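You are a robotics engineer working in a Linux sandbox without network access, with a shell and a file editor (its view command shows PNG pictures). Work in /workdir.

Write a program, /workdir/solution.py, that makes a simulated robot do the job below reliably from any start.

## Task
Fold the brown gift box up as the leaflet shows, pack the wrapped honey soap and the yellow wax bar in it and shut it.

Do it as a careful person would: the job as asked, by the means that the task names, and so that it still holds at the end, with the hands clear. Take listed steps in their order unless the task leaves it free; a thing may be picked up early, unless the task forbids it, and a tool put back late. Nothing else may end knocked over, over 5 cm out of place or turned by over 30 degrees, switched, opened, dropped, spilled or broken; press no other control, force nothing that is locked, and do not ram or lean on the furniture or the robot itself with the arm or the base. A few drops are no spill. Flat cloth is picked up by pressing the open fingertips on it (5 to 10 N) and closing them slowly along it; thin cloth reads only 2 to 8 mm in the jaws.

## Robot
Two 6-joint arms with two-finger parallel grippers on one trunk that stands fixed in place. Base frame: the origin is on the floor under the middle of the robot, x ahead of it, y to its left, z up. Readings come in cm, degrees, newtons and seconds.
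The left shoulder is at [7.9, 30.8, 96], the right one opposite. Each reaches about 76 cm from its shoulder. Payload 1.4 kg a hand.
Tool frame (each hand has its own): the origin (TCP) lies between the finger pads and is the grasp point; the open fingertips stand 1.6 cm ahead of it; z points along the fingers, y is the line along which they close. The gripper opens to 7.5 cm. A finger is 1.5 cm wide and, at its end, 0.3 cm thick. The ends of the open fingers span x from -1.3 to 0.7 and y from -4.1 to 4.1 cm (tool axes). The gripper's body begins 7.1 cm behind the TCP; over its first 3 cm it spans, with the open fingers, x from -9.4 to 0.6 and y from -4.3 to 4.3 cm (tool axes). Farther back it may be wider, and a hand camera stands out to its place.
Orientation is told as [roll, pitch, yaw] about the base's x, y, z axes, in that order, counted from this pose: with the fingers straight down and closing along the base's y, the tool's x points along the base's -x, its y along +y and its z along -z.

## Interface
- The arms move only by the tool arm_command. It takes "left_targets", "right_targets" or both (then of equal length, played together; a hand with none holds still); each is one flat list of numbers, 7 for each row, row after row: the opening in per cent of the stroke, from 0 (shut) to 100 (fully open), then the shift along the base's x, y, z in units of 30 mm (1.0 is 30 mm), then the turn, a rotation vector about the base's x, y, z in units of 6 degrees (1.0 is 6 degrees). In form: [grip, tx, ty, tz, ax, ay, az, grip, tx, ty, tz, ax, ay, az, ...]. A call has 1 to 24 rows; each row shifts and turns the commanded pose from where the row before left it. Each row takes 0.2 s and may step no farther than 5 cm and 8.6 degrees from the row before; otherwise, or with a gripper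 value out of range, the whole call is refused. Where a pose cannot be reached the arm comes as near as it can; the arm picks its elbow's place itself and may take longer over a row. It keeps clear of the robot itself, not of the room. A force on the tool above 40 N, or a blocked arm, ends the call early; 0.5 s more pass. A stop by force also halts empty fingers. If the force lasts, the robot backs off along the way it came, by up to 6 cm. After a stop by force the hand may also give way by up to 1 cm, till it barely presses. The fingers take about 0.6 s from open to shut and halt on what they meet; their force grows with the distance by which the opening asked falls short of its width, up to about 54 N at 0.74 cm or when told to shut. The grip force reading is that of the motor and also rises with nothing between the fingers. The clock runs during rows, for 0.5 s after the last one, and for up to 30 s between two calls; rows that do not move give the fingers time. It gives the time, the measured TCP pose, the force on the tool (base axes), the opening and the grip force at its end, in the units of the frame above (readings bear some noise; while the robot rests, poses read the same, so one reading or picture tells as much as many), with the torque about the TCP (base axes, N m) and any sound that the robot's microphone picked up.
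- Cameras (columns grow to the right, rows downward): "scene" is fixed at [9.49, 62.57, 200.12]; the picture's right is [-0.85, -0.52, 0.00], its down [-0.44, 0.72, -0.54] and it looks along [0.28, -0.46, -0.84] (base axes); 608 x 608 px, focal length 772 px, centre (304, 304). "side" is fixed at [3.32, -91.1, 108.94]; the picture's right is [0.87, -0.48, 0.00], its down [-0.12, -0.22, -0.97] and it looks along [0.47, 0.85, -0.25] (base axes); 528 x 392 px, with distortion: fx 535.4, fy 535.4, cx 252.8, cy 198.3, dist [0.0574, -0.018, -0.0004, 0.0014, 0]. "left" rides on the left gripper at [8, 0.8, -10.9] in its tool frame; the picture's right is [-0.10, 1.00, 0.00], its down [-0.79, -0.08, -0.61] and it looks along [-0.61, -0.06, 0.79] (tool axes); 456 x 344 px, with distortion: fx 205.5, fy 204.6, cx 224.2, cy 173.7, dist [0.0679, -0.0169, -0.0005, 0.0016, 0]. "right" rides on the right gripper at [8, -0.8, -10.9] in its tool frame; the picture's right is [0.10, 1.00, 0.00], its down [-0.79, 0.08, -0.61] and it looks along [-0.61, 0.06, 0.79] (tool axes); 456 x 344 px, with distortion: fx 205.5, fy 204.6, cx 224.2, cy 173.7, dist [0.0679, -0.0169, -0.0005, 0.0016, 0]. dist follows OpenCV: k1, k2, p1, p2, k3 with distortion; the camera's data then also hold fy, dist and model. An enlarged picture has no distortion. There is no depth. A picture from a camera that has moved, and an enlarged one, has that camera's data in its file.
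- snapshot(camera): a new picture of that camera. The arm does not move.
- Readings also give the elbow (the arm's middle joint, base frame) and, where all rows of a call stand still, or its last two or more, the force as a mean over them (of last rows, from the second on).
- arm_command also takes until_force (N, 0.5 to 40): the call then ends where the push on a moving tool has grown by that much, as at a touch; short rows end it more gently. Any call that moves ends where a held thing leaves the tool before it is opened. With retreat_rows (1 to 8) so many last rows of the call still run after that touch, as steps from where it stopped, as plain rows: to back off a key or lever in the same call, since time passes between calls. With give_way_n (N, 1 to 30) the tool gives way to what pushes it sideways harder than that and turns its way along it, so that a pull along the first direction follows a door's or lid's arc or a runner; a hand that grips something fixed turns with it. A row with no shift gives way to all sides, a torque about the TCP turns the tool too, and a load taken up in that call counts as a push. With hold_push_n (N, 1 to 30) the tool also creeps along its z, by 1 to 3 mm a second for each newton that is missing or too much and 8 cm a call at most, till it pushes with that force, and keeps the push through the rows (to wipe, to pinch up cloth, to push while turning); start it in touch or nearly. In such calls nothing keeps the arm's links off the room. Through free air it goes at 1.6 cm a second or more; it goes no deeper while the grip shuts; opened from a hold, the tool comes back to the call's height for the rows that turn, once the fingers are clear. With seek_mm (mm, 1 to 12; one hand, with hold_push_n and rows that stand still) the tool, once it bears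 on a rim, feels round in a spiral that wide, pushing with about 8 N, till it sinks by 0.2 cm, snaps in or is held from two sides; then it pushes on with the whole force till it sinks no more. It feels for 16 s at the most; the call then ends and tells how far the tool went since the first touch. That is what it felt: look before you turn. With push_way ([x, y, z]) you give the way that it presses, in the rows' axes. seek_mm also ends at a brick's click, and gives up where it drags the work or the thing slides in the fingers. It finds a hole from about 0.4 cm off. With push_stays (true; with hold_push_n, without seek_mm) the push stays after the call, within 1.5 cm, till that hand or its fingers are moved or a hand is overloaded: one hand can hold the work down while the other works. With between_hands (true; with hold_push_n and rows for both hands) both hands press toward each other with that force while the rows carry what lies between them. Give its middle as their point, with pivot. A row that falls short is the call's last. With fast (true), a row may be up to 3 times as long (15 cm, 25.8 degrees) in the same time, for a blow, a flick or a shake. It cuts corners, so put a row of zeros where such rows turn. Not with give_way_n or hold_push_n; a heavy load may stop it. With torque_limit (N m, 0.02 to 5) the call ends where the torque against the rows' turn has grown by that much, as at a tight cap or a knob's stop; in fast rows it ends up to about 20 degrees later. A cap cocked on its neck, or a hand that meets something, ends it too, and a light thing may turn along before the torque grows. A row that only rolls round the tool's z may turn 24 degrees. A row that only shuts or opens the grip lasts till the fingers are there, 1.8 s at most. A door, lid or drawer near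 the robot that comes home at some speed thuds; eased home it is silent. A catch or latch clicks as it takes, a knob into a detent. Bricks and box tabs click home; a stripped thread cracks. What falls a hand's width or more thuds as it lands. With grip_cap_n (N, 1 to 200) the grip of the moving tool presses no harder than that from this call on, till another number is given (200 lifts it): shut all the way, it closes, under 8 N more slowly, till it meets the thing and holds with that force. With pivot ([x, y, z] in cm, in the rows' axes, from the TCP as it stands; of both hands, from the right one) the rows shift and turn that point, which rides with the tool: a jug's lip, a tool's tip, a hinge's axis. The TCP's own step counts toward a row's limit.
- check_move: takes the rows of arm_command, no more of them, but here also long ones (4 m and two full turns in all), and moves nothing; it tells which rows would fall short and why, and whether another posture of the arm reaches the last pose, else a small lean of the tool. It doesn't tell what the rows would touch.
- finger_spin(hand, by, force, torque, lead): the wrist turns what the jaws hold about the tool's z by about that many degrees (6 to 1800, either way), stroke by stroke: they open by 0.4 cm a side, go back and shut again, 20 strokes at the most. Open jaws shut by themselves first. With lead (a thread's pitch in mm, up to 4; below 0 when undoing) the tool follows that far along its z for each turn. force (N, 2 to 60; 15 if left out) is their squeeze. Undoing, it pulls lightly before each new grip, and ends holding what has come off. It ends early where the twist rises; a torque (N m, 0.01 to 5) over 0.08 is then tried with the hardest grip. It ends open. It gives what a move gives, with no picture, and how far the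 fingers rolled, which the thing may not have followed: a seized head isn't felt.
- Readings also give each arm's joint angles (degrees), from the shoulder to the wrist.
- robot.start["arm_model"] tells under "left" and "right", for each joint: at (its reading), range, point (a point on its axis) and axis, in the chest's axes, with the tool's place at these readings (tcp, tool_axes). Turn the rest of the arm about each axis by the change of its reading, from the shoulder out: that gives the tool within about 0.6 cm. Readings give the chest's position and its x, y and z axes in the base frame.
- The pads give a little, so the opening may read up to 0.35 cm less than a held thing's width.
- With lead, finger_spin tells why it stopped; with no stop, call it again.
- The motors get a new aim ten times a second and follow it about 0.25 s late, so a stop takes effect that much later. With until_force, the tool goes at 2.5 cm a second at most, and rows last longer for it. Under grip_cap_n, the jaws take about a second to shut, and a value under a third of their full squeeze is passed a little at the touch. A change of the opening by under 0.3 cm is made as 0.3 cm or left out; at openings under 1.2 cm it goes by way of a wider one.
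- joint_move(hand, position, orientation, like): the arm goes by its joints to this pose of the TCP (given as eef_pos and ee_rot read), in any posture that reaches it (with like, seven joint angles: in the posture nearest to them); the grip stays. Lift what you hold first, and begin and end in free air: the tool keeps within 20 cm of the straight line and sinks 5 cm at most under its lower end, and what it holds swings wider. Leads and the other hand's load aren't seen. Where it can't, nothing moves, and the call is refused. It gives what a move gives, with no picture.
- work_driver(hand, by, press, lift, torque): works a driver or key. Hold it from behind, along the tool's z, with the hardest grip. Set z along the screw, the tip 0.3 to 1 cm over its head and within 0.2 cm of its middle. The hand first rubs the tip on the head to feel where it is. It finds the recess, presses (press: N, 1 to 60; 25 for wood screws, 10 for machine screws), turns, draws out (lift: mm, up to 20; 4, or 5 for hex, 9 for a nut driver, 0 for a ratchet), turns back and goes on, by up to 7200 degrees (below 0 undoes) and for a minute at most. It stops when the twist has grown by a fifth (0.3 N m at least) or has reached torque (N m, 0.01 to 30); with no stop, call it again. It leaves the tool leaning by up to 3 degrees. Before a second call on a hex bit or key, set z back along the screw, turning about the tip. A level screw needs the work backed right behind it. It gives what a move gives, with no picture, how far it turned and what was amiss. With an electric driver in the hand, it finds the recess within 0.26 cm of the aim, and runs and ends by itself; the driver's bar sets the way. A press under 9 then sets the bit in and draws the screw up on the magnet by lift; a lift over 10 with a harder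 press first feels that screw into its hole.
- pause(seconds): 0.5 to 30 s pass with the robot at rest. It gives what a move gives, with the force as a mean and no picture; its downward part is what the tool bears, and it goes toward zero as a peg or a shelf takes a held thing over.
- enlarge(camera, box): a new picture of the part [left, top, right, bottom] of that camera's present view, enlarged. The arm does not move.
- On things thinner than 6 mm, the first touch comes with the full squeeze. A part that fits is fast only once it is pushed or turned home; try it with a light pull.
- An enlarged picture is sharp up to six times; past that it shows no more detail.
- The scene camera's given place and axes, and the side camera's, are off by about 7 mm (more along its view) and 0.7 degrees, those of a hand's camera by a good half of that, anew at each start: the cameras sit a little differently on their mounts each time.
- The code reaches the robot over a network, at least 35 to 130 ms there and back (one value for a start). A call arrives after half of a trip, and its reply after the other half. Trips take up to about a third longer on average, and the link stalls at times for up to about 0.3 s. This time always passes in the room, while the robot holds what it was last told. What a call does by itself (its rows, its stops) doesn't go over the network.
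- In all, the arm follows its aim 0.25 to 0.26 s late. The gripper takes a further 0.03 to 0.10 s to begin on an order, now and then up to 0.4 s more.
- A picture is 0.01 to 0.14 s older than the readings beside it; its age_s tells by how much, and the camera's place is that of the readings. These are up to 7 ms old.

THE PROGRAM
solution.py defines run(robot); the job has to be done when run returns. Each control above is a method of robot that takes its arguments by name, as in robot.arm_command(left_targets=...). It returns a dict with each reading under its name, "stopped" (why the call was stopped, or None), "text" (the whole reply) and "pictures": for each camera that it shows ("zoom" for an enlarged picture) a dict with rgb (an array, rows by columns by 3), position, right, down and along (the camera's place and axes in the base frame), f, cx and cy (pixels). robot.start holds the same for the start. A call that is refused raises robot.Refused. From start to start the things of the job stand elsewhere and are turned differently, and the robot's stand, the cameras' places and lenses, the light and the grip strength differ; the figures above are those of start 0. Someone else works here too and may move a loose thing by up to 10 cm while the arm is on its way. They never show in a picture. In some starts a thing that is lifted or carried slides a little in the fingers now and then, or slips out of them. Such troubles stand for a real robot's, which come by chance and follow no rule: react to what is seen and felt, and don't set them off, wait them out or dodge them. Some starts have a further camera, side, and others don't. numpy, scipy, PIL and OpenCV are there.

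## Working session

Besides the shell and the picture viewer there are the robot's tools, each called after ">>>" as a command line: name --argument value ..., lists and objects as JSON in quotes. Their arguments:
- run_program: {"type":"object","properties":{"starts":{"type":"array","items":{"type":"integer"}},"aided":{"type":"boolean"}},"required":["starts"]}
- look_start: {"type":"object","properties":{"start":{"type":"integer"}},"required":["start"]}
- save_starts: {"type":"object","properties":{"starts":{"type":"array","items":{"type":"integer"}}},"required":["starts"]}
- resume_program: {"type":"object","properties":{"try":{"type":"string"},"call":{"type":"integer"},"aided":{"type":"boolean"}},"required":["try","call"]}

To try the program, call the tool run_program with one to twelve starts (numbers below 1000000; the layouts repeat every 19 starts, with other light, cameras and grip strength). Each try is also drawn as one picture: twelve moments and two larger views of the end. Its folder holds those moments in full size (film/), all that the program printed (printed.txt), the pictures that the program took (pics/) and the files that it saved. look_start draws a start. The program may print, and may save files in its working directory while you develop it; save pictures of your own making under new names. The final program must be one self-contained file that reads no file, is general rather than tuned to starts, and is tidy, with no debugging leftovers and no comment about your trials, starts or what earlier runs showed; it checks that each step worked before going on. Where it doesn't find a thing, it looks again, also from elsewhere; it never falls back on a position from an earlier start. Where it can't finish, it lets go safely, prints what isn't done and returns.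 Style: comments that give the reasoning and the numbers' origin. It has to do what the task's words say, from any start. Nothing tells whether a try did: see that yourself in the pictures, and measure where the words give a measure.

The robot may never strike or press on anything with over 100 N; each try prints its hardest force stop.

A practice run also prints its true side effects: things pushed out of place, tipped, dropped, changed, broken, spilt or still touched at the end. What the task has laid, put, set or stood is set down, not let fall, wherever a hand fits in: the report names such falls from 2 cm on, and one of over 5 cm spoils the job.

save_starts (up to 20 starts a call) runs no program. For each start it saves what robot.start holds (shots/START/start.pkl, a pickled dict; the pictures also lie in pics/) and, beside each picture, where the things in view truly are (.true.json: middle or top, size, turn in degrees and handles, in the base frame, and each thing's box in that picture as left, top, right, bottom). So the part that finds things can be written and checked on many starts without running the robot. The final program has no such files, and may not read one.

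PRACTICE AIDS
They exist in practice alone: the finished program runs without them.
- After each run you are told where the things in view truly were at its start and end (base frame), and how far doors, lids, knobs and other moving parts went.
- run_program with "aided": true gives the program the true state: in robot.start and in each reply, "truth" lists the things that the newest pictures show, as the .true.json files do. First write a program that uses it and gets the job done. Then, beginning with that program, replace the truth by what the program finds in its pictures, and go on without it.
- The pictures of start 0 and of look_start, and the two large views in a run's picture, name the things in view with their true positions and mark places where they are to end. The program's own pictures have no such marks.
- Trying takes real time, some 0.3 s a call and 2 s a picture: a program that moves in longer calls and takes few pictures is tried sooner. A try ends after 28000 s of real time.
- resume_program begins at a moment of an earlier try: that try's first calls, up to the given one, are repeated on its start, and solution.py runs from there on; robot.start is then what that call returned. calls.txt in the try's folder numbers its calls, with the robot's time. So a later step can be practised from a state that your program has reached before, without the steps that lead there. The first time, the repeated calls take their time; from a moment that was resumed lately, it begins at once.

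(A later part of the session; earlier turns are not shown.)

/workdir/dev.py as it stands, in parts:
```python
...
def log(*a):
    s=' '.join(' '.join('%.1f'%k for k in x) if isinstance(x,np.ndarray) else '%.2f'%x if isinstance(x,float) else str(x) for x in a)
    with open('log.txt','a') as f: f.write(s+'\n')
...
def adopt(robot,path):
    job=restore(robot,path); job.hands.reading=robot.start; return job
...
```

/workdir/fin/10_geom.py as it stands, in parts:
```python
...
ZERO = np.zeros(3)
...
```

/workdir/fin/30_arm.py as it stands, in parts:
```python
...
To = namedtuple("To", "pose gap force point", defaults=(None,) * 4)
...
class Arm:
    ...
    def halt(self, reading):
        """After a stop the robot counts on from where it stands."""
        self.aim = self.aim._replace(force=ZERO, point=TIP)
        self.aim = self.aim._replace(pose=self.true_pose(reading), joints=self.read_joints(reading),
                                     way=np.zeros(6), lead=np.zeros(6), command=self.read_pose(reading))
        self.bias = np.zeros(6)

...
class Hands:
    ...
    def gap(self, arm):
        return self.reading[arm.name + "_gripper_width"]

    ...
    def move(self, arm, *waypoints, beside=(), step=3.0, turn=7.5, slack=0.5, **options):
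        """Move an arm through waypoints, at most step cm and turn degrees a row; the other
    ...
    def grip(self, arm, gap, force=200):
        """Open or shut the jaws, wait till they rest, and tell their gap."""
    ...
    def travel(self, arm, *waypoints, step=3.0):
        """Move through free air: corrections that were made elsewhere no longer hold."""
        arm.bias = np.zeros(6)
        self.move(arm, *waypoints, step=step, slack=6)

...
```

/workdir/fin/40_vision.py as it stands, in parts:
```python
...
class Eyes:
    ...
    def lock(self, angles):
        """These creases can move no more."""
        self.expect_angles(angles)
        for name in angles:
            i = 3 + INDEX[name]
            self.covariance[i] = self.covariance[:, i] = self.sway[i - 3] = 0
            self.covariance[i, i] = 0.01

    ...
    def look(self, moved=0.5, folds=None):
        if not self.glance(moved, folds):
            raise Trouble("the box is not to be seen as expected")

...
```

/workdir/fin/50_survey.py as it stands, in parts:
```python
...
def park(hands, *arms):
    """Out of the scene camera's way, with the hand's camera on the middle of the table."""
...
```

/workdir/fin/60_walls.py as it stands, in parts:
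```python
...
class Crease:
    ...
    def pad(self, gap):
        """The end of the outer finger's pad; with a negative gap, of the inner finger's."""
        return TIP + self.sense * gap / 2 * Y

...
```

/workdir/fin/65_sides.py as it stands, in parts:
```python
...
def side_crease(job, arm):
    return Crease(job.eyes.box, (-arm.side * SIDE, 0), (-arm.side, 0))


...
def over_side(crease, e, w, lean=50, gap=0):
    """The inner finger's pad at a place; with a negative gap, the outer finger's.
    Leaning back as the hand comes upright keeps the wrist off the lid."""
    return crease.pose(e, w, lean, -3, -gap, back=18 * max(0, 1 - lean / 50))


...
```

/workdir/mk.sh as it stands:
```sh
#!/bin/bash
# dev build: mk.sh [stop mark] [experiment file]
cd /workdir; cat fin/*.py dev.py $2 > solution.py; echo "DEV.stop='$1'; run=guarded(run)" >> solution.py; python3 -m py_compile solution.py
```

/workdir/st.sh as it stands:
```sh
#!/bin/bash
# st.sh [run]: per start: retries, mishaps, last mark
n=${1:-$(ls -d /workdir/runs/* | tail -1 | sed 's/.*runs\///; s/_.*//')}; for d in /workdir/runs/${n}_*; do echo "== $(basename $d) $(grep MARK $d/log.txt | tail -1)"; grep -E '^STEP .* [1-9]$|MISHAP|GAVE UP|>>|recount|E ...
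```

>>> run_program --starts '[100,103,201,212,214,216,218,213]' --aided true

```text
start 100: the program ran to its end; ended at 1325 s after 1055 calls; force stops 0; side effects: none; picture: runs/085_start100/film.png
truly, at the start (base frame, cm): brown gift box middle [55.5, 0.4, 74.1], turned 64.0 degrees; wrapped honey soap middle [54.9, 22.2, 75.0], turned 21.0 degrees; brown gift box inside top [55.1, 0.5, 74.3], turned 64.0 degrees; yellow wax bar middle [42.7, -31.6, 74.8], turned 129.0 degrees; brown gift box left inner wall middle [47.0, -17.1, 74.1], turned to 0.0 degrees (shut 90.0, open 0.0); brown gift box left wall top middle [48.5, -14.0, 74.1], turned to 0.0 degrees (shut 90.0, open 0.0); brown gift box left back ear middle [42.9, -6.2, 74.1], turned to 0.0 degrees (shut 90.0, open 0.0); brown gift box left lid wing middle [35.6, -1.7, 74.1], turned to 0.0 degrees (shut 90.0, open 0.0); brown gift box left outer wall middle [50.0, -10.9, 74.1], turned to -0.0 degrees (shut 90.0, open 0.0); brown gift box left front ear middle [58.1, -13.5, 74.1], turned to -0.0 degrees (shut 90.0, open 0.0); brown gift box back wall middle [47.8, 4.1, 74.1], turned to -0.0 degrees (shut 90.0, open 0.0); brown gift box lid middle [40.2, 7.8, 74.1], turned to -0.0 degrees (shut 90.0, open 0.0); brown gift box tuck flap middle [33.0, 11.3, 74.1], turned to -0.0 degrees (shut 90.0, open 0.0); brown gift box front wall middle [63.1, -3.3, 74.1], turned to 0.0 degrees (shut 90.0, open 0.0); brown gift box right lid wing middle [44.8, 17.2, 74.1], turned to 0.0 degrees (shut 90.0, open 0.0); brown gift box right back ear middle [52.9, 14.3, 74.1], turned to 0.0 degrees (shut 90.0, open 0.0)
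truly, at the end (base frame, cm): brown gift box middle [37.4, 0.4, 74.1], turned -90.0 degrees; wrapped honey soap middle [37.6, 3.0, 75.3], turned 0.0 degrees; brown gift box inside top [37.8, 0.4, 74.3], turned -90.0 degrees; yellow wax bar middle [39.7, -38.3, 74.8], turned 179.0 degrees; brown gift box left lid wing middle [43.1, 10.9, 85.7], turned to 0.1 degrees (shut 90.0, open 0.0); brown gift box right lid wing middle [43.1, -10.1, 85.7], turned to 1.1 degrees (shut 90.0, open 0.0); brown gift box left wall top middle [37.4, 9.4, 80.5], turned to 80.8 degrees (shut 90.0, open 0.0); brown gift box right wall top middle [37.4, -8.6, 80.5], turned to 82.3 degrees (shut 90.0, open 0.0); brown gift box left outer wall middle [37.4, 9.8, 77.3], turned to 89.6 degrees (shut 90.0, open 0.0); brown gift box left front ear middle [34.3, 9.4, 77.2], turned to 89.5 degrees (shut 90.0, open 0.0); brown gift box right outer wall middle [37.4, -8.9, 77.3], turned to 89.6 degrees (shut 90.0, open 0.0); brown gift box left inner wall middle [37.4, 9.1, 77.5], turned to 98.5 degrees (shut 90.0, open 0.0); brown gift box right front ear middle [34.4, -8.6, 77.2], turned to 89.5 degrees (shut 90.0, open 0.0); brown gift box left back ear middle [40.5, 9.4, 77.2], turned to 89.5 degrees (shut 90.0, open 0.0); brown gift box right inner wall middle [37.4, -8.2, 77.4], turned to 97.0 degrees (shut 90.0, open 0.0); brown gift box right back ear middle [40.5, -8.6, 77.2], turned to 89.5 degrees (shut 90.0, open 0.0)
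truly, parts that move: brown gift box left inner wall turns from 90 (shut) to 0 (open) degrees: 0 at the start, 0 to 104.8 on the way, 98.5 at the end; brown gift box left wall top turns from 90 (shut) to 0 (open) degrees: 0 at the start, -0.1 to 98.9 on the way, 80.8 at the end; brown gift box left back ear turns from 90 (shut) to 0 (open) degrees: 0 at the start, -21 to 139.6 on the way, 89.5 at the end; brown gift box left lid wing turns from 90 (shut) to 0 (open) degrees: 0 at the start, 0 to 0.1 on the way, 0.1 at the end; brown gift box left outer wall turns from 90 (shut) to 0 (open) degrees: -0 at the start, -0.6 to 90.4 on the way, 89.6 at the end; brown gift box left front ear turns from 90 (shut) to 0 (open) degrees: -0 at the start, -6.7 to 149.7 on the way, 89.5 at the end; brown gift box back wall turns from 90 (shut) to 0 (open) degrees: -0 at the start, -0 to 144 on the way, 88.9 at the end; brown gift box lid turns from 90 (shut) to 0 (open) degrees: -0 at the start, -1 to 12.5 on the way, -0.8 at the end
Trying to pack the soap and the wax bar: the wax bar could not be gripped.
Trying to pack the soap and the wax bar: the wax bar could not be gripped.
Trying to pack the soap and the wax bar: the wax bar could not be gripped.
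Trying to pack the soap and the wax bar: the wax bar could not be gripped.
Trying to pack the soap and the wax bar: the wax bar could not be gripped.
Trying to pack the soap and the wax bar: the wax bar was not found.
Not done: could not pack the soap and the wax bar; the steps after that were left undone.

start 103: the program ran to its end; ended at 1141 s after 697 calls; force stops 0; side effects: none; picture: runs/085_start103/film.png
truly, at the start (base frame, cm): brown gift box middle [35.2, 5.3, 74.1], turned 145.0 degrees; wrapped honey soap middle [23.9, 24.6, 75.0], turned 136.0 degrees; brown gift box inside top [35.0, 5.0, 74.3], turned 145.0 degrees; yellow wax bar middle [34.9, -36.4, 74.8], turned 172.0 degrees; brown gift box right front ear middle [30.6, 18.7, 74.1], turned to -0.0 degrees (shut 90.0, open 0.0); brown gift box front wall middle [40.0, 12.3, 74.1], turned to 0.0 degrees (shut 90.0, open 0.0); brown gift box left lid wing middle [34.3, -14.6, 74.1], turned to 0.0 degrees (shut 90.0, open 0.0); brown gift box right outer wall middle [24.9, 12.4, 74.1], turned to -0.0 degrees (shut 90.0, open 0.0); brown gift box lid middle [25.6, -8.6, 74.1], turned to -0.0 degrees (shut 90.0, open 0.0); brown gift box right wall top middle [22.0, 14.4, 74.1], turned to -0.0 degrees (shut 90.0, open 0.0); brown gift box tuck flap middle [21.1, -15.3, 74.1], turned to -0.0 degrees (shut 90.0, open 0.0); brown gift box right inner wall middle [19.2, 16.3, 74.1], turned to 0.0 degrees (shut 90.0, open 0.0); brown gift box left back ear middle [39.8, -8.1, 74.1], turned to 0.0 degrees (shut 90.0, open 0.0); brown gift box back wall middle [30.4, -1.7, 74.1], turned to -0.0 degrees (shut 90.0, open 0.0); brown gift box right back ear middle [21.1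, 4.8, 74.1], turned to 0.0 degrees (shut 90.0, open 0.0); brown gift box left front ear middle [49.4, 5.8, 74.1], turned to -0.0 degrees (shut 90.0, open 0.0)
truly, at the end (base frame, cm): brown gift box middle [37.6, 1.2, 74.1], turned -92.0 degrees; wrapped honey soap middle [37.8, 4.0, 75.3], turned 178.0 degrees; brown gift box inside top [38.0, 1.2, 74.3], turned -92.0 degrees; yellow wax bar middle [38.2, -2.3, 75.1], turned 176.0 degrees; brown gift box left wall top middle [37.9, 10.2, 80.5], turned to 81.6 degrees (shut 90.0, open 0.0); brown gift box right wall top middle [37.3, -7.8, 80.5], turned to 81.2 degrees (shut 90.0, open 0.0); brown gift box left outer wall middle [37.9, 10.5, 77.3], turned to 89.6 degrees (shut 90.0, open 0.0); brown gift box left front ear middle [34.8, 10.3, 77.2], turned to 89.5 degrees (shut 90.0, open 0.0); brown gift box left inner wall middle [37.9, 9.8, 77.5], turned to 97.6 degrees (shut 90.0, open 0.0); brown gift box left back ear middle [40.8, 10.1, 77.1], turned to 89.5 degrees (shut 90.0, open 0.0); brown gift box left lid wing middle [37.9, 8.9, 78.0], turned to 102.1 degrees (shut 90.0, open 0.0); brown gift box right outer wall middle [37.3, -8.1, 77.3], turned to 89.6 degrees (shut 90.0, open 0.0); brown gift box right front ear middle [34.3, -7.7, 77.2], turned to 89.5 degrees (shut 90.0, open 0.0); brown gift box right inner wall middle [37.4, -7.4, 77.5], turned to 98.0 degrees (shut 90.0, open 0.0); brown gift box right back ear middle [40.3, -7.9, 77.1], turned to 89.5 degrees (shut 90.0, open 0.0); brown gift box right lid wing middle [37.5, -6.5, 78.0], turned to 102.9 degrees (shut 90.0, open 0.0)
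truly, parts that move: brown gift box right front ear turns from 90 (shut) to 0 (open) degrees: -0 at the start, -8.6 to 149.7 on the way, 89.5 at the end; brown gift box front wall turns from 90 (shut) to 0 (open) degrees: 0 at the start, 0 to 139.1 on the way, 89.2 at the end; brown gift box left lid wing turns from 90 (shut) to 0 (open) degrees: 0 at the start, 0 to 170.6 on the way, 102.1 at the end; brown gift box right outer wall turns from 90 (shut) to 0 (open) degrees: -0 at the start, -0 to 90.4 on the way, 89.6 at the end; brown gift box lid turns from 90 (shut) to 0 (open) degrees: -0 at the start, -6.5 to 91.4 on the way, 91.4 at the end; brown gift box right wall top turns from 90 (shut) to 0 (open) degrees: -0 at the start, -0 to 98.3 on the way, 81.2 at the end; brown gift box tuck flap turns from 90 (shut) to 0 (open) degrees: -0 at the start, -0 to 115.2 on the way, 88.2 at the end; brown gift box right inner wall turns from 90 (shut) to 0 (open) degrees: 0 at the start, 0 to 111 on the way, 98 at the end
The box is folded, packed and shut.

start 201: the program ran to its end; ended at 1157 s after 662 calls; force stops 0; side effects: none; picture: runs/085_start201/film.png
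truly, at the start (base frame, cm): brown gift box middle [48.9, 9.2, 74.1], turned 172.0 degrees; wrapped honey soap middle [34.1, 23.1, 75.0], turned -101.0 degrees; brown gift box inside top [48.8, 8.8, 74.3], turned 172.0 degrees; yellow wax bar middle [34.7, -20.4, 74.8], turned -13.0 degrees; brown gift box right front ear middle [38.7, 19.1, 74.1], turned to -0.0 degrees (shut 90.0, open 0.0); brown gift box right wall top middle [33.0, 11.4, 74.1], turned to 0.0 degrees (shut 90.0, open 0.0); brown gift box right inner wall middle [29.6, 11.8, 74.1], turned to 0.0 degrees (shut 90.0, open 0.0); brown gift box right outer wall middle [36.5, 10.9, 74.1], turned to -0.0 degrees (shut 90.0, open 0.0); brown gift box front wall middle [50.0, 17.7, 74.1], turned to 0.0 degrees (shut 90.0, open 0.0); brown gift box right back ear middle [36.5, 2.4, 74.1], turned to 0.0 degrees (shut 90.0, open 0.0); brown gift box right lid wing middle [36.2, -6.2, 74.1], turned to 0.0 degrees (shut 90.0, open 0.0); brown gift box back wall middle [47.7, 0.7, 74.1], turned to -0.0 degrees (shut 90.0, open 0.0); brown gift box lid middle [46.6, -7.6, 74.1], turned to -0.0 degrees (shut 90.0, open 0.0); brown gift box tuck flap middle [45.5, -15.5, 74.1], turned to -0.0 degrees (shut 90.0, open 0.0); brown gift box left front ear middle [61.3, 16.0, 74.1], turned to -0.0 degrees (shut 90.0, open 0.0); brown gift box left outer wall middle [61.3, 7.6, 74.1], turned to -0.0 degrees (shut 90.0, open 0.0)
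truly, at the end (base frame, cm): brown gift box middle [38.0, 0.1, 74.1], turned -92.0 degrees; wrapped honey soap middle [38.3, 2.8, 75.3], turned 178.0 degrees; brown gift box inside top [38.4, 0.1, 74.3], turned -92.0 degrees; yellow wax bar middle [38.6, -3.3, 75.1], turned -2.0 degrees; brown gift box left wall top middle [38.2, 9.1, 80.5], turned to 81.2 degrees (shut 90.0, open 0.0); brown gift box right wall top middle [37.7, -8.9, 80.5], turned to 81.3 degrees (shut 90.0, open 0.0); brown gift box left outer wall middle [38.2, 9.5, 77.3], turned to 89.6 degrees (shut 90.0, open 0.0); brown gift box left front ear middle [35.2, 9.2, 77.2], turned to 89.5 degrees (shut 90.0, open 0.0); brown gift box left inner wall middle [38.2, 8.7, 77.5], turned to 98.0 degrees (shut 90.0, open 0.0); brown gift box left back ear middle [41.2, 9.0, 77.1], turned to 89.5 degrees (shut 90.0, open 0.0); brown gift box left lid wing middle [38.3, 7.9, 77.9], turned to 101.1 degrees (shut 90.0, open 0.0); brown gift box right outer wall middle [37.7, -9.2, 77.3], turned to 89.6 degrees (shut 90.0, open 0.0); brown gift box right front ear middle [34.6, -8.8, 77.2], turned to 89.5 degrees (shut 90.0, open 0.0); brown gift box right inner wall middle [37.7, -8.5, 77.5], turned to 98.0 degrees (shut 90.0, open 0.0); brown gift box right back ear middle [40.6, -9.0, 77.1], turned to 89.5 degrees (shut 90.0, open 0.0); brown gift box right lid wing middle [37.9, -7.6, 78.0], turned to 102.5 degrees (shut 90.0, open 0.0)
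truly, parts that move: brown gift box right front ear turns from 90 (shut) to 0 (open) degrees: -0 at the start, -3.5 to 149.2 on the way, 89.5 at the end; brown gift box right wall top turns from 90 (shut) to 0 (open) degrees: 0 at the start, -0.1 to 99.3 on the way, 81.3 at the end; brown gift box right inner wall turns from 90 (shut) to 0 (open) degrees: 0 at the start, -0.1 to 111.4 on the way, 98 at the end; brown gift box right outer wall turns from 90 (shut) to 0 (open) degrees: -0 at the start, -0.4 to 90.4 on the way, 89.6 at the end; brown gift box front wall turns from 90 (shut) to 0 (open) degrees: 0 at the start, 0 to 136.4 on the way, 89.3 at the end; brown gift box right back ear turns from 90 (shut) to 0 (open) degrees: 0 at the start, -24.5 to 140 on the way, 89.5 at the end; brown gift box right lid wing turns from 90 (shut) to 0 (open) degrees: 0 at the start, 0 to 171.2 on the way, 102.5 at the end; brown gift box back wall turns from 90 (shut) to 0 (open) degrees: -0 at the start, -0.1 to 145.3 on the way, 91.1 at the end
The box is folded, packed and shut.

start 212: the program ran to its end; ended at 1116 s after 671 calls; force stops 0; side effects: none; picture: runs/085_start212/film.png
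truly, at the start (base frame, cm): brown gift box middle [45.7, -14.7, 74.1], turned -32.0 degrees; wrapped honey soap middle [59.3, 33.1, 75.0], turned 125.0 degrees; brown gift box inside top [45.9, -14.3, 74.3], turned -32.0 degrees; yellow wax bar middle [59.4, -39.1, 74.8], turned 84.0 degrees; brown gift box right front ear middle [50.9, -27.8, 74.1], turned to -0.0 degrees (shut 90.0, open 0.0); brown gift box front wall middle [41.2, -21.9, 74.1], turned to 0.0 degrees (shut 90.0, open 0.0)
truly, at the end (base frame, cm): brown gift box middle [38.1, 0.6, 74.1], turned -89.0 degrees; wrapped honey soap middle [38.9, 3.3, 75.3], turned -180.0 degrees; brown gift box inside top [38.5, 0.6, 74.3], turned -89.0 degrees; yellow wax bar middle [38.9, -2.7, 75.1], turned 1.0 degrees; brown gift box left wall top middle [38.0, 9.6, 80.5], turned to 85.5 degrees (shut 90.0, open 0.0); brown gift box right wall top middle [38.2, -8.5, 80.5], turned to 83.9 degrees (shut 90.0, open 0.0); brown gift box left outer wall middle [38.0, 9.9, 77.3], turned to 89.6 degrees (shut 90.0, open 0.0); brown gift box left front ear middle [34.9, 9.6, 77.2], turned to 89.5 degrees (shut 90.0, open 0.0); brown gift box left inner wall middle [38.0, 9.2, 77.4], turned to 93.8 degrees (shut 90.0, open 0.0); brown gift box right outer wall middle [38.2, -8.8, 77.3], turned to 89.6 degrees (shut 90.0, open 0.0); brown gift box left back ear middle [41.0, 9.6, 77.1], turned to 89.5 degrees (shut 90.0, open 0.0); brown gift box right front ear middle [35.1, -8.5, 77.2], turned to 89.5 degrees (shut 90.0, open 0.0); brown gift box left lid wing middle [38.1, 8.4, 77.9], turned to 100.3 degrees (shut 90.0, open 0.0); brown gift box right inner wall middle [38.2, -8.1, 77.4], turned to 95.4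 degrees (shut 90.0, open 0.0); brown gift box right back ear middle [41.1, -8.4, 77.1], turned to 89.5 degrees (shut 90.0, open 0.0); brown gift box right lid wing middle [38.3, -7.1, 78.0], turned to 102.6 degrees (shut 90.0, open 0.0)
truly, parts that move: brown gift box right front ear turns from 90 (shut) to 0 (open) degrees: -0 at the start, -8.8 to 148.5 on the way, 89.5 at the end; brown gift box front wall turns from 90 (shut) to 0 (open) degrees: 0 at the start, 0 to 139.2 on the way, 89.2 at the end; brown gift box left lid wing turns from 90 (shut) to 0 (open) degrees: 0 at the start, -0.1 to 167.7 on the way, 100.3 at the end; brown gift box left back ear turns from 90 (shut) to 0 (open) degrees: 0 at the start, -21.5 to 138.9 on the way, 89.5 at the end; brown gift box tuck flap turns from 90 (shut) to 0 (open) degrees: -0 at the start, -0 to 115.2 on the way, 88.3 at the end; brown gift box left front ear turns from 90 (shut) to 0 (open) degrees: -0 at the start, -8.8 to 145.6 on the way, 89.5 at the end; brown gift box right outer wall turns from 90 (shut) to 0 (open) degrees: -0 at the start, -0 to 90.4 on the way, 89.6 at the end; brown gift box right wall top turns from 90 (shut) to 0 (open) degrees: 0 at the start, -0.1 to 99 on the way, 83.9 at the end
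The box is folded, packed and shut.

start 214: the program ran to its end; ended at 1465 s after 928 calls; force stops 1, the hardest at 40 N; side effects: none; picture: runs/085_start214/film.png
truly, at the start (base frame, cm): brown gift box middle [55.5, 0.4, 74.1], turned 64.0 degrees; wrapped honey soap middle [54.9, 22.2, 75.0], turned 21.0 degrees; brown gift box inside top [55.1, 0.5, 74.3], turned 64.0 degrees; yellow wax bar middle [42.7, -31.6, 74.8], turned 129.0 degrees; brown gift box right lid wing middle [44.8, 17.2, 74.1], turned to 0.0 degrees (shut 90.0, open 0.0); brown gift box left inner wall middle [47.0, -17.1, 74.1], turned to 0.0 degrees (shut 90.0, open 0.0)
truly, at the end (base frame, cm): brown gift box middle [36.9, 0.9, 74.1], turned -89.0 degrees; wrapped honey soap middle [38.1, 3.2, 75.3], turned 1.0 degrees; brown gift box inside top [37.3, 0.9, 74.3], turned -89.0 degrees; yellow wax bar middle [37.3, -2.5, 75.1], turned -176.0 degrees; brown gift box left wall top middle [36.8, 9.9, 80.5], turned to 81.2 degrees (shut 90.0, open 0.0); brown gift box left outer wall middle [36.8, 10.3, 77.3], turned to 89.6 degrees (shut 90.0, open 0.0); brown gift box left front ear middle [33.7, 9.9, 77.2], turned to 89.5 degrees (shut 90.0, open 0.0); brown gift box right wall top middle [37.0, -8.1, 80.4], turned to 93.1 degrees (shut 90.0, open 0.0); brown gift box left inner wall middle [36.8, 9.5, 77.5], turned to 98.1 degrees (shut 90.0, open 0.0); brown gift box left back ear middle [39.7, 10.0, 77.1], turned to 89.5 degrees (shut 90.0, open 0.0); brown gift box left lid wing middle [36.9, 8.6, 77.9], turned to 101.5 degrees (shut 90.0, open 0.0); brown gift box right outer wall middle [37.0, -8.5, 77.3], turned to 89.6 degrees (shut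 90.0, open 0.0); brown gift box right front ear middle [34.0, -8.2, 77.2], turned to 89.5 degrees (shut 90.0, open 0.0); brown gift box right inner wall middle [37.0, -7.7, 77.3], turned to 86.3 degrees (shut 90.0, open 0.0); brown gift box right back ear middle [40.0, -8.1, 77.1], turned to 89.5 degrees (shut 90.0, open 0.0); brown gift box right lid wing middle [37.1, -6.8, 78.0], turned to 103.0 degrees (shut 90.0, open 0.0)
truly, parts that move: brown gift box right lid wing turns from 90 (shut) to 0 (open) degrees: 0 at the start, 0 to 172 on the way, 103 at the end; brown gift box left inner wall turns from 90 (shut) to 0 (open) degrees: 0 at the start, 0 to 110.8 on the way, 98.1 at the end; brown gift box tuck flap turns from 90 (shut) to 0 (open) degrees: -0 at the start, -0 to 115.2 on the way, 88.1 at the end; brown gift box right back ear turns from 90 (shut) to 0 (open) degrees: 0 at the start, -22.5 to 141.1 on the way, 89.5 at the end; brown gift box lid turns from 90 (shut) to 0 (open) degrees: -0 at the start, -5.5 to 91.4 on the way, 91.4 at the end; brown gift box right inner wall turns from 90 (shut) to 0 (open) degrees: 0 at the start, -0.2 to 100 on the way, 86.3 at the end; brown gift box back wall turns from 90 (shut) to 0 (open) degrees: -0 at the start, -0 to 144.5 on the way, 91.1 at the end; brown gift box right wall top turns from 90 (shut) to 0 (open) degrees: 0 at the start, -0.3 to 99 on the way, 93.1 at the end
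Trying to pack the soap and the wax bar: the move was stopped: stopped in row 4 (right hand): the force on the tool passed its limit at 40 N (the readings are from after the stop); the commanded pose is now the measured one.
The box is folded, packed and shut.

start 216: the program ran to its end; ended at 1134 s after 672 calls; force stops 0; side effects: none; picture: runs/085_start216/film.png
truly, at the start (base frame, cm): brown gift box middle [45.3, 1.1, 74.1], turned -137.0 degrees; wrapped honey soap middle [45.3, 24.6, 75.0], turned 4.0 degrees; brown gift box inside top [45.6, 0.8, 74.3], turned -137.0 degrees; yellow wax bar middle [41.9, -31.4, 74.8], turned 127.0 degrees; brown gift box right inner wall middle [31.2, -12.2, 74.1], turned to 0.0 degrees (shut 90.0, open 0.0); brown gift box right wall top middle [33.7, -9.9, 74.1], turned to 0.0 degrees (shut 90.0, open 0.0); brown gift box right back ear middle [42.8, -12.8, 74.1], turned to 0.0 degrees (shut 90.0, open 0.0); brown gift box right outer wall middle [36.2, -7.5, 74.1], turned to -0.0 degrees (shut 90.0, open 0.0); brown gift box right lid wing middle [49.3, -18.4, 74.1], turned to 0.0 degrees (shut 90.0, open 0.0); brown gift box right front ear middle [31.3, -0.6, 74.1], turned to -0.0 degrees (shut 90.0, open 0.0); brown gift box back wall middle [51.2, -5.1, 74.1], turned to -0.0 degrees (shut 90.0, open 0.0); brown gift box lid middle [56.9, -11.2, 74.1], turned to -0.0 degrees (shut 90.0, open 0.0); brown gift box front wall middle [39.5, 7.3, 74.1], turned to 0.0 degrees (shut 90.0, open 0.0); brown gift box tuck flap middle [62.4, -17.0, 74.1], turned to -0.0 degrees (shut 90.0, open 0.0); brown gift box left back ear middle [59.4, 2.8, 74.1], turned to 0.0 degrees (shut 90.0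, open 0.0); brown gift box left lid wing middle [64.6, -4.0, 74.1], turned to 0.0 degrees (shut 90.0, open 0.0)
truly, at the end (base frame, cm): brown gift box middle [37.1, -0.1, 74.1], turned -90.0 degrees; wrapped honey soap middle [38.1, 2.6, 75.3], turned -1.0 degrees; brown gift box inside top [37.5, -0.1, 74.3], turned -90.0 degrees; yellow wax bar middle [38.1, -3.6, 75.1], turned -179.0 degrees; brown gift box right wall top middle [37.2, -9.1, 80.5], turned to 80.6 degrees (shut 90.0, open 0.0); brown gift box left wall top middle [37.1, 8.9, 80.5], turned to 81.0 degrees (shut 90.0, open 0.0); brown gift box right outer wall middle [37.2, -9.4, 77.3], turned to 89.6 degrees (shut 90.0, open 0.0); brown gift box right front ear middle [34.1, -9.1, 77.2], turned to 89.5 degrees (shut 90.0, open 0.0); brown gift box right inner wall middle [37.2, -8.7, 77.5], turned to 98.6 degrees (shut 90.0, open 0.0); brown gift box left outer wall middle [37.1, 9.3, 77.3], turned to 89.6 degrees (shut 90.0, open 0.0); brown gift box left front ear middle [34.0, 8.9, 77.2], turned to 89.5 degrees (shut 90.0, open 0.0); brown gift box right back ear middle [40.1, -9.1, 77.1], turned to 89.5 degrees (shut 90.0, open 0.0); brown gift box left inner wall middle [37.1, 8.5, 77.5], turned to 98.3 degrees (shut 90.0, open 0.0); brown gift box right lid wing middle [37.3, -7.8, 78.0], turned to 102.6 degrees (shut 90.0, open 0.0); brown gift box left back ear middle [40.0, 8.9, 77.1], turned to 89.5 degrees (shut 90.0, open 0.0); brown gift box left lid wing middle [37.2, 7.6, 78.0], turned to 103.2 degrees (shut 90.0, open 0.0)
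truly, parts that move: brown gift box right inner wall turns from 90 (shut) to 0 (open) degrees: 0 at the start, 0 to 111.5 on the way, 98.6 at the end; brown gift box right wall top turns from 90 (shut) to 0 (open) degrees: 0 at the start, 0 to 98.8 on the way, 80.6 at the end; brown gift box right back ear turns from 90 (shut) to 0 (open) degrees: 0 at the start, -21.8 to 140.7 on the way, 89.5 at the end; brown gift box right outer wall turns from 90 (shut) to 0 (open) degrees: -0 at the start, -0.5 to 90.4 on the way, 89.6 at the end; brown gift box right lid wing turns from 90 (shut) to 0 (open) degrees: 0 at the start, 0 to 171.1 on the way, 102.6 at the end; brown gift box right front ear turns from 90 (shut) to 0 (open) degrees: -0 at the start, -6.3 to 149.1 on the way, 89.5 at the end; brown gift box back wall turns from 90 (shut) to 0 (open) degrees: -0 at the start, -0.1 to 144.3 on the way, 91.1 at the end; brown gift box lid turns from 90 (shut) to 0 (open) degrees: -0 at the start, -5 to 91.4 on the way, 91.4 at the end
The box is folded, packed and shut.

start 218: the program ran to its end; ended at 1185 s after 682 calls; force stops 0; side effects: none; picture: runs/085_start218/film.png
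truly, at the start (base frame, cm): brown gift box middle [36.1, 0.3, 74.1], turned -53.0 degrees; wrapped honey soap middle [36.4, 22.3, 75.0], turned 19.0 degrees; brown gift box inside top [36.4, 0.6, 74.3], turned -53.0 degrees; yellow wax bar middle [28.7, -21.8, 74.8], turned -19.0 degrees; brown gift box left back ear middle [36.0, 14.5, 74.1], turned to 0.0 degrees (shut 90.0, open 0.0); brown gift box left lid wing middle [43.3, 18.9, 74.1], turned to 0.0 degrees (shut 90.0, open 0.0); brown gift box left wall top middle [26.5, 13.1, 74.1], turned to 0.0 degrees (shut 90.0, open 0.0); brown gift box left outer wall middle [28.6, 10.3, 74.1], turned to -0.0 degrees (shut 90.0, open 0.0); brown gift box left inner wall middle [24.4, 15.8, 74.1], turned to 0.0 degrees (shut 90.0, open 0.0); brown gift box back wall middle [42.9, 5.5, 74.1], turned to -0.0 degrees (shut 90.0, open 0.0); brown gift box lid middle [49.6, 10.5, 74.1], turned to -0.0 degrees (shut 90.0, open 0.0); brown gift box right front ear middle [36.2, -13.8, 74.1], turned to -0.0 degrees (shut 90.0, open 0.0); brown gift box left front ear middle [22.5, 4.4, 74.1], turned to -0.0 degrees (shut 90.0, open 0.0); brown gift box front wall middle [29.3, -4.8, 74.1], turned to 0.0 degrees (shut 90.0, open 0.0); brown gift box tuck flap middle [56.1, 15.3, 74.1], turned to -0.0 degrees (shut 90.0, open 0.0); brown gift box right outer wall middle [43.6, -9.7, 74.1], turned to -0.0 degrees (shut 90.0, open 0.0)
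truly, at the end (base frame, cm): brown gift box middle [38.6, 0.2, 74.1], turned -90.0 degrees; wrapped honey soap middle [39.4, 2.8, 75.3], turned -1.0 degrees; brown gift box inside top [39.0, 0.2, 74.3], turned -90.0 degrees; yellow wax bar middle [39.6, -3.2, 75.1], turned 0.0 degrees; brown gift box left wall top middle [38.6, 9.2, 80.5], turned to 82.9 degrees (shut 90.0, open 0.0); brown gift box right wall top middle [38.6, -8.9, 80.5], turned to 81.4 degrees (shut 90.0, open 0.0); brown gift box left outer wall middle [38.6, 9.5, 77.3], turned to 89.6 degrees (shut 90.0, open 0.0); brown gift box left front ear middle [35.6, 9.2, 77.2], turned to 89.5 degrees (shut 90.0, open 0.0); brown gift box left inner wall middle [38.6, 8.8, 77.4], turned to 96.4 degrees (shut 90.0, open 0.0); brown gift box right outer wall middle [38.6, -9.2, 77.3], turned to 89.6 degrees (shut 90.0, open 0.0); brown gift box right front ear middle [35.6, -8.9, 77.2], turned to 89.5 degrees (shut 90.0, open 0.0); brown gift box left back ear middle [41.6, 9.2, 77.1], turned to 89.5 degrees (shut 90.0, open 0.0); brown gift box left lid wing middle [38.7, 8.0, 77.9], turned to 100.0 degrees (shut 90.0, open 0.0); brown gift box right inner wall middle [38.6, -8.5, 77.5], turned to 97.9 degrees (shut 90.0, open 0.0); brown gift box right back ear middle [41.6, -8.8, 77.1], turned to 89.5 degrees (shut 90.0, open 0.0); brown gift box right lid wing middle [38.7, -7.5, 78.0], turned to 102.1 degrees (shut 90.0, open 0.0)
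truly, parts that move: brown gift box left back ear turns from 90 (shut) to 0 (open) degrees: 0 at the start, -20.8 to 143.1 on the way, 89.5 at the end; brown gift box left lid wing turns from 90 (shut) to 0 (open) degrees: 0 at the start, -0.1 to 166.9 on the way, 100 at the end; brown gift box left wall top turns from 90 (shut) to 0 (open) degrees: 0 at the start, -0.1 to 99 on the way, 82.9 at the end; brown gift box left outer wall turns from 90 (shut) to 0 (open) degrees: -0 at the start, -0 to 90.4 on the way, 89.6 at the end; brown gift box left inner wall turns from 90 (shut) to 0 (open) degrees: 0 at the start, -0.1 to 111.5 on the way, 96.4 at the end; brown gift box back wall turns from 90 (shut) to 0 (open) degrees: -0 at the start, -0.1 to 143.9 on the way, 91.2 at the end; brown gift box lid turns from 90 (shut) to 0 (open) degrees: -0 at the start, -4.9 to 91.4 on the way, 91.4 at the end; brown gift box right front ear turns from 90 (shut) to 0 (open) degrees: -0 at the start, -8.2 to 146.9 on the way, 89.5 at the end
The box is folded, packed and shut.

start 213: the program ran to its end; ended at 1161 s after 690 calls; force stops 0; side effects: none; picture: runs/085_start213/film.png
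truly, at the start (base frame, cm): brown gift box middle [31.4, -1.7, 74.1], turned -27.0 degrees; wrapped honey soap middle [25.0, 23.5, 75.0], turned 52.0 degrees; brown gift box inside top [31.6, -1.3, 74.3], turned -27.0 degrees; yellow wax bar middle [23.0, -34.6, 74.8], turned 115.0 degrees; brown gift box left lid wing middle [29.6, 18.2, 74.1], turned to 0.0 degrees (shut 90.0, open 0.0); brown gift box left back ear middle [25.0, 10.9, 74.1], turned to 0.0 degrees (shut 90.0, open 0.0); brown gift box back wall middle [35.2, 6.0, 74.1], turned to -0.0 degrees (shut 90.0, open 0.0); brown gift box lid middle [39.0, 13.5, 74.1], turned to -0.0 degrees (shut 90.0, open 0.0); brown gift box left outer wall middle [20.2, 3.9, 74.1], turned to -0.0 degrees (shut 90.0, open 0.0); brown gift box tuck flap middle [42.6, 20.7, 74.1], turned to -0.0 degrees (shut 90.0, open 0.0); brown gift box left wall top middle [17.1, 5.5, 74.1], turned to -0.0 degrees (shut 90.0, open 0.0); brown gift box front wall middle [27.6, -9.3, 74.1], turned to 0.0 degrees (shut 90.0, open 0.0); brown gift box left inner wall middle [14.0, 7.0, 74.1], turned to 0.0 degrees (shut 90.0, open 0.0); brown gift box right lid wing middle [48.4, 8.8, 74.1], turned to 0.0 degrees (shut 90.0, open 0.0); brown gift box right front ear middle [37.8, -14.3, 74.1], turned to -0.0 degrees (shut 90.0, open 0.0); brown gift box right back ear middle [45.3, 0.8, 74.1], turned to 0.0 degrees (shut 90.0, open 0.0)
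truly, at the end (base frame, cm): brown gift box middle [36.0, 1.4, 74.1], turned -88.0 degrees; wrapped honey soap middle [36.4, 4.2, 75.3], turned 0.0 degrees; brown gift box inside top [36.4, 1.4, 74.3], turned -88.0 degrees; yellow wax bar middle [36.5, -2.1, 75.1], turned -179.0 degrees; brown gift box left wall top middle [35.8, 10.4, 80.5], turned to 80.7 degrees (shut 90.0, open 0.0); brown gift box left outer wall middle [35.7, 10.7, 77.3], turned to 89.6 degrees (shut 90.0, open 0.0); brown gift box left front ear middle [32.7, 10.3, 77.2], turned to 89.5 degrees (shut 90.0, open 0.0); brown gift box left inner wall middle [35.8, 10.0, 77.5], turned to 98.6 degrees (shut 90.0, open 0.0); brown gift box left back ear middle [38.7, 10.5, 77.1], turned to 89.5 degrees (shut 90.0, open 0.0); brown gift box right wall top middle [36.2, -7.6, 80.5], turned to 80.6 degrees (shut 90.0, open 0.0); brown gift box left lid wing middle [35.9, 9.1, 77.9], turned to 101.1 degrees (shut 90.0, open 0.0); brown gift box right outer wall middle [36.2, -8.0, 77.3], turned to 89.6 degrees (shut 90.0, open 0.0); brown gift box right front ear middle [33.2, -7.7, 77.2], turned to 89.5 degrees (shut 90.0, open 0.0); brown gift box right inner wall middle [36.2, -7.2, 77.5], turned to 98.7 degrees (shut 90.0, open 0.0); brown gift box right back ear middle [39.2, -7.5, 77.1], turned to 89.5 degrees (shut 90.0, open 0.0); brown gift box right lid wing middle [36.3, -6.4, 77.9], turned to 100.9 degrees (shut 90.0, open 0.0)
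truly, parts that move: brown gift box left lid wing turns from 90 (shut) to 0 (open) degrees: 0 at the start, 0 to 169 on the way, 101.1 at the end; brown gift box left back ear turns from 90 (shut) to 0 (open) degrees: 0 at the start, -25.8 to 139.3 on the way, 89.5 at the end; brown gift box back wall turns from 90 (shut) to 0 (open) degrees: -0 at the start, -0.1 to 145.7 on the way, 91.1 at the end; brown gift box lid turns from 90 (shut) to 0 (open) degrees: -0 at the start, -4.7 to 91.4 on the way, 91.4 at the end; brown gift box left outer wall turns from 90 (shut) to 0 (open) degrees: -0 at the start, -0 to 90.4 on the way, 89.6 at the end; brown gift box tuck flap turns from 90 (shut) to 0 (open) degrees: -0 at the start, -0 to 115.3 on the way, 88.2 at the end; brown gift box left wall top turns from 90 (shut) to 0 (open) degrees: -0 at the start, -0.2 to 98.9 on the way, 80.7 at the end; brown gift box front wall turns from 90 (shut) to 0 (open) degrees: 0 at the start, 0 to 139.2 on the way, 89.3 at the end
The box is folded, packed and shut.
```

```bash
cd /workdir; ./st.sh
```

```text
== 085_start100 MARK tray call 484 t 783.10 cpu 38
STEP pack the soap and the wax bar 1
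MISHAP 569 the wax bar could not be gripped
STEP pack the soap and the wax bar 2
MISHAP 651 the wax bar could not be gripped
STEP pack the soap and the wax bar 3
MISHAP 739 the wax bar could not be gripped
STEP pack the soap and the wax bar 4
MISHAP 821 the wax bar could not be gripped
STEP pack the soap and the wax bar 5
MISHAP 909 the wax bar could not be gripped
STEP pack the soap and the wax bar 6
MISHAP 1019 the wax bar was not found
GAVE UP pack the soap and the wax bar
== 085_start103 MARK shut call 697 t 1140.60 cpu 60
STEP lock the left side 1
STEP lock the left side 2
STEP pack the soap and the wax bar 1
PEEK end 697 37.6 1.2 -92.0 0.0 Rwi=103 Lwi=102
== 085_start201 MARK shut call 662 t 1156.70 cpu 69
STEP pack the soap and the wax bar 1
PEEK end 662 38.0 0.1 -92.0 0.0 Rwi=102 Lwi=101
== 085_start212 MARK shut call 671 t 1115.70 cpu 60
STEP pack the soap and the wax bar 1
PEEK end 671 38.1 0.6 -89.0 0.0 Rwi=103 Lto=86 Lin=94 Lwi=100
== 085_start213 MARK shut call 690 t 1160.50 cpu 56
  >> 471 right hand out of reach, approached as far as the arm can: row 1 (row 1: the arm would meet the other arm; short by 0.6 cm and 0.0 degrees)
  >> 472 right hand out of reach, approached as far as the arm can: row 1 (row 1: the arm would meet the other arm; short by 2.2 cm and 1.0 degrees)
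  >> 473 right hand out of reach, approached as far as the arm can: row 1 (row 1: the arm would meet the other arm; short by 3.6 cm and 1.0 degrees)
  >> 474 right hand out of reach, approached as far as the arm can: row 1 (row 1: the arm would meet the other arm; short by 4.8 cm and 1.0 degrees)
  >> 475 right hand out of reach, approached as far as the arm can: row 1 (row 1: the arm would meet the other arm; short by 3.0 cm and 0.0 degrees)
  >> 476 right hand out of reach, approached as far as the arm can: row 1 (row 1: the arm would meet the other arm; short by 3.6 cm and 0.0 degrees)
recount right -0.0 -0.0 -0.2
recount left -0.9 0.6 -1.2
STEP pack the soap and the wax bar 1
PEEK end 690 36.0 1.4 -88.0 0.0 Rin=99 Rwi=101 Lin=99 Lwi=101
== 085_start214 MARK shut call 928 t 1465.00 cpu 71
  >> 388 stopped in row 1 (right hand): the held thing left the tool; the commanded pose is now the measured one
recount left 0.1 -0.2 0.1
recount right -0.2 -0.1 -0.0
STEP lock the left side 1
STEP lock the left side 2
STEP pack the soap and the wax bar 1
STEP pack the soap and the wax bar 2
STEP pack the soap and the wax bar 3
  >> 642 stopped in row 4 (right hand): the force on the tool passed its limit at 40 N (the readings are from after the stop); the commanded pose is now the measured one
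MISHAP 642 the move was stopped: stopped in row 4 (right hand): the force on the tool passed its limit at 40 N (the readings are from after the stop); the commanded pose 
recount left 0.1 -0.0 0.0
recount right 0.6 0.1 0.0
STEP pack the soap and the wax bar 4
STEP pack the soap and the wax bar 5
PEEK end 928 36.9 0.9 -89.0 0.0 Rto=93 Rin=86 Rwi=103 Lwi=102
== 085_start216 MARK shut call 672 t 1133.40 cpu 58
STEP pack the soap and the wax bar 1
PEEK end 672 37.1 -0.1 -90.0 0.0 Rin=99 Rwi=103 Lwi=103
== 085_start218 MARK shut call 682 t 1185.10 cpu 57
STEP pack the soap and the wax bar 1
PEEK end 682 38.6 0.2 -90.0 0.0 Rwi=102 Lwi=100
```

```bash
cd /workdir; for s in 103 214; do echo == $s; sed -n '/MARK right call/,/MARK tray/p' runs/085_start$s/log.txt | grep -v '^  lag' | sed 's/ [RL]\(frea\|baea\)=\(89\|90\|91\)//g' | cut -c1-130; done; echo == 213;  sed -n '/MARK right call/,/MARK tray/p' runs/085_start213/log.txt | grep -v '^  lag' | sed 's/ [RL]\(frea\|baea\)=\(89\|90\|91\)//g' | cut -c1-110 | grep -v '47[2-6] right'; echo; grep -h '^seat' runs/085*/log.txt | awk '{printf "%s/%s ", $3,$6}'
```

```text
== 103
MARK right call 377 t 653.50 cpu 38
STEP lock the left side 0
fit90 c391 lrs q0.87/300 box 38.2 0.7 -90 (err -0.3 0.0 1) Lou=4[5]
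fit91 c398 lrs q0.87/338 box 38.1 0.9 -90 (err -0.4 0.2 1) Lou=37
PEEK die 411 38.5 0.7 -91.0 0.0 front=90 Rou=90 Rto=81 Rin=98 Lou=90 Lto=98 Lin=61
die gap 1.61
die gap 1.70
die gap 0.85
seat 0.87 30.30 -0.4 0.3 0.2
PEEK seat 427 38.5 0.8 -91.0 0.0 front=90 Rou=90 Rto=81 Rin=98 Lou=90 Lto=78 Lin=103
seat 0.90 30.40 -0.4 0.3 0.0
PEEK seat 432 38.5 0.8 -91.0 0.0 front=90 Rou=90 Rto=81 Rin=98 Lou=90 Lto=78 Lin=102
seat 0.90 30.10 -0.3 0.3 0.0
PEEK seat 437 38.5 0.8 -91.0 0.0 front=90 Rou=90 Rto=81 Rin=98 Lou=90 Lto=78 Lin=102
fit92 c448 lrs q0.95/550 box 38.1 0.8 -90 (err -0.4 -0.0 1) Lbaea=83[90] Lou=97[90] Lto=57[78] Lin=58[101]
STEP lock the left side 1
seat 0.87 32.60 -0.1 0.1 -0.1
PEEK seat 458 38.5 0.8 -91.0 0.0 front=90 back=88 Rto=81 Rin=98 Lou=90 Lto=79 Lin=101
seat 0.87 32.60 0.0 -0.0 0.0
PEEK seat 463 38.5 0.8 -91.0 0.0 front=90 back=88 Rto=81 Rin=98 Lou=90 Lto=79 Lin=101
seat 0.87 33.10 0.0 0.1 -0.1
PEEK seat 468 38.5 0.8 -91.0 0.0 front=90 back=88 Rto=81 Rin=98 Lou=90 Lto=79 Lin=101
fit93 c475 lrs q0.97/545 box 38.1 0.8 -91 (err -0.4 0.0 0) Lbaea=83[90] Lou=97[90] Lto=57[79] Lin=57[101]
STEP lock the left side 2
  >> 483 heard: click, click
seat 0.92 14.10 0.1 -0.0 0.2
fit94 c490 lrs q0.97/551 box 38.1 0.9 -91 (err -0.4 -0.0 0) Lbaea=84[90] Lou=96[90] Lto=76[81]
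fit95 c493 lrs q0.97/543 box 38.1 0.9 -91 (err -0.4 -0.0 0) front=89 back=87
MARK tray call 493 t 793.30 cpu 46
== 214
MARK right call 410 t 717.90 cpu 36
STEP lock the left side 0
fit86 c424 lrs q0.92/403 box 38.4 0.6 -89 (err 0.7 -0.2 -0 tilt 1) Lou=4[5]
fit87 c431 lrs q0.94/436 box 38.4 0.6 -89 (err 0.7 -0.2 -0) Lou=36
PEEK die 444 37.7 0.8 -89.0 0.0 front=90 Rou=90 Rto=82 Rin=97 Lou=90 Lto=99 Lin=60
die gap 0.85
seat 0.85 37.20 -0.1 0.1 0.4
PEEK seat 455 37.7 0.8 -89.0 0.0 front=90 back=88 Rou=90 Rto=82 Rin=97 Lou=90 Lto=70 Lin=110
seat 0.85 37.20 0.0 -0.0 0.4
PEEK seat 460 37.7 0.8 -89.0 0.0 front=90 back=88 Rou=90 Rto=82 Rin=97 Lou=90 Lto=70 Lin=110
seat 0.85 36.30 -0.0 -0.1 0.1
PEEK seat 465 37.7 0.8 -89.0 0.0 front=90 back=88 Rou=90 Rto=82 Rin=97 Lou=90 Lto=72 Lin=108
fit88 c476 lrs q0.96/627 box 38.3 0.9 -89 (err 0.7 0.1 -1) Lou=92[90] Lto=66[75] Lin=28[104]
STEP lock the left side 1
seat 0.89 34.60 0.0 -0.2 -0.1
PEEK seat 486 37.5 1.3 -88.0 0.0 front=90 back=88 Rto=82 Rin=97 Lou=90 Lto=77 Lin=103
seat 0.89 34.30 0.0 -0.2 -0.1
PEEK seat 491 37.5 1.3 -88.0 0.0 front=90 back=88 Rto=82 Rin=97 Lou=90 Lto=78 Lin=103
seat 0.89 34.90 0.1 -0.1 -0.1
PEEK seat 496 37.5 1.3 -88.0 0.0 front=90 back=88 Rto=82 Rin=97 Lou=90 Lto=79 Lin=102
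fit89 c503 lrs q0.95/643 box 38.3 1.3 -88 (err 0.8 0.0 -0) Lou=92[90] Lto=68[78] Lin=25[101]
STEP lock the left side 2
  >> 510 heard: click, click
seat 0.89 36.70 -0.1 -0.1 -0.1
fit90 c517 lrs q0.96/638 box 38.3 1.5 -88 (err 0.7 -0.0 0) Lto=73[80] Lin=106[100]
fit91 c520 lrs q0.96/625 box 38.3 1.3 -88 (err 0.7 -0.2 0) front=89 back=87
MARK tray call 520 t 862.00 cpu 45
== 213
MARK right call 422 t 723.10 cpu 37
STEP lock the left side 0
fit88 c436 lrs q0.91/477 box 37.0 0.7 -88 (err -0.0 -0.2 0) Lou=3[4]
fit89 c443 lrs q0.88/538 box 37.0 0.8 -88 (err -0.0 -0.1 -0) Lfrea=83[88] Lou=37
PEEK die 456 37.0 0.9 -88.0 0.0 front=90 Rou=90 Rto=80 Rin=99 Lou=90 Lto=96 Lin=63
die gap 1.58
die gap 0.86
  >> 466 left hand out of reach, approached as far as the arm can: row 7 (row 7: the arm would meet the robot'
seat 0.90 14.90 -0.1 0.5 0.5
  >> 471 right hand out of reach, approached as far as the arm can: row 1 (row 1: the arm would meet the other
recount right -0.0 -0.0 -0.2
recount left -0.9 0.6 -1.2
fit90 c483 lrs q0.96/714 box 37.0 0.7 -88 (err -0.1 -0.2 -0) Lfrea=81[90] Lbaea=84[90] Lou=96[90]
fit91 c486 lrs q0.97/692 box 36.9 0.7 -88 (err -0.2 -0.2 -0) front=91 back=88
MARK tray call 486 t 808.50 cpu 41

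11.60/1.1 12.40/0.4 21.30/-0.1 30.30/0.2 30.40/0.0 30.10/0.0 32.60/-0.1 32.60/0.0 33.10/-0.1 14.10/0.2 15.50/0.3 13.50/0.4 13.50/1.5 11.30/1.5 27.80/0.0 28.20/0.1 28.70/-0.0 22.60/0.3 14.90/0.5 18.00/0.8 37.20/0.4 37.20/0.4 36.30/0.1 34.60/-0.1 34.30/-0.1 34.90/-0.1 36.70/-0.1 15.10/0.8 15.30/0.6 23.10/0.4 15.40/0.9 
```

```bash
cd /workdir; cat > exp/g4.py <<'EOF'
def run(robot):
    job=adopt(robot,'085_start214/state_right.pkl'); hands,eyes=job.hands,job.eyes; arm=hands.left
    for a in hands.arms: a.halt(robot.start); a.stopped=True
    park(hands,*hands.arms)
    eyes.lock({'left outer':90,'left top':80,'left inner':100}); eyes.look(moved=1)
    crease = side_crease(job, arm)
    hands.travel(arm, To(over_side(crease, -1.8, 10, 0, 3), 3, ZERO, crease.pad(-0.96)))
    hands.move(arm, over_side(crease, -1.8, 3.4, 0, 3), step=1.5)
    hands.grip(arm, 1.6); hands.move(arm, over_side(crease, -0.82, 3.4, 0, 0.96), step=1)
    def g(gap,cap):
        hands.move(arm,To(gap=gap),grip_cap_n=cap); return '(%.2f,%d)>%.2f/%.0f'%(gap,cap,hands.gap(arm),hands.reading['left_grip_force'])
    for rep in range(2):
      for seq in ([(0,9),(0,9),(0,9),(0,8),(0,8)],[(0,200),(0,200),(0,10),(0,10),(0,10)],[(0,200),(0,200),(0,7),(0,7)],[(.76,200)]*3,[(.85,200)]*3,[(.95,200)]*3,[(.6,9)]*3,[(0,6)]*3):
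        hands.grip(arm,1.6); log(*[g(*s) for s in seq])
EOF
./mk.sh x exp/g4.py
```

```text
(no output)
```

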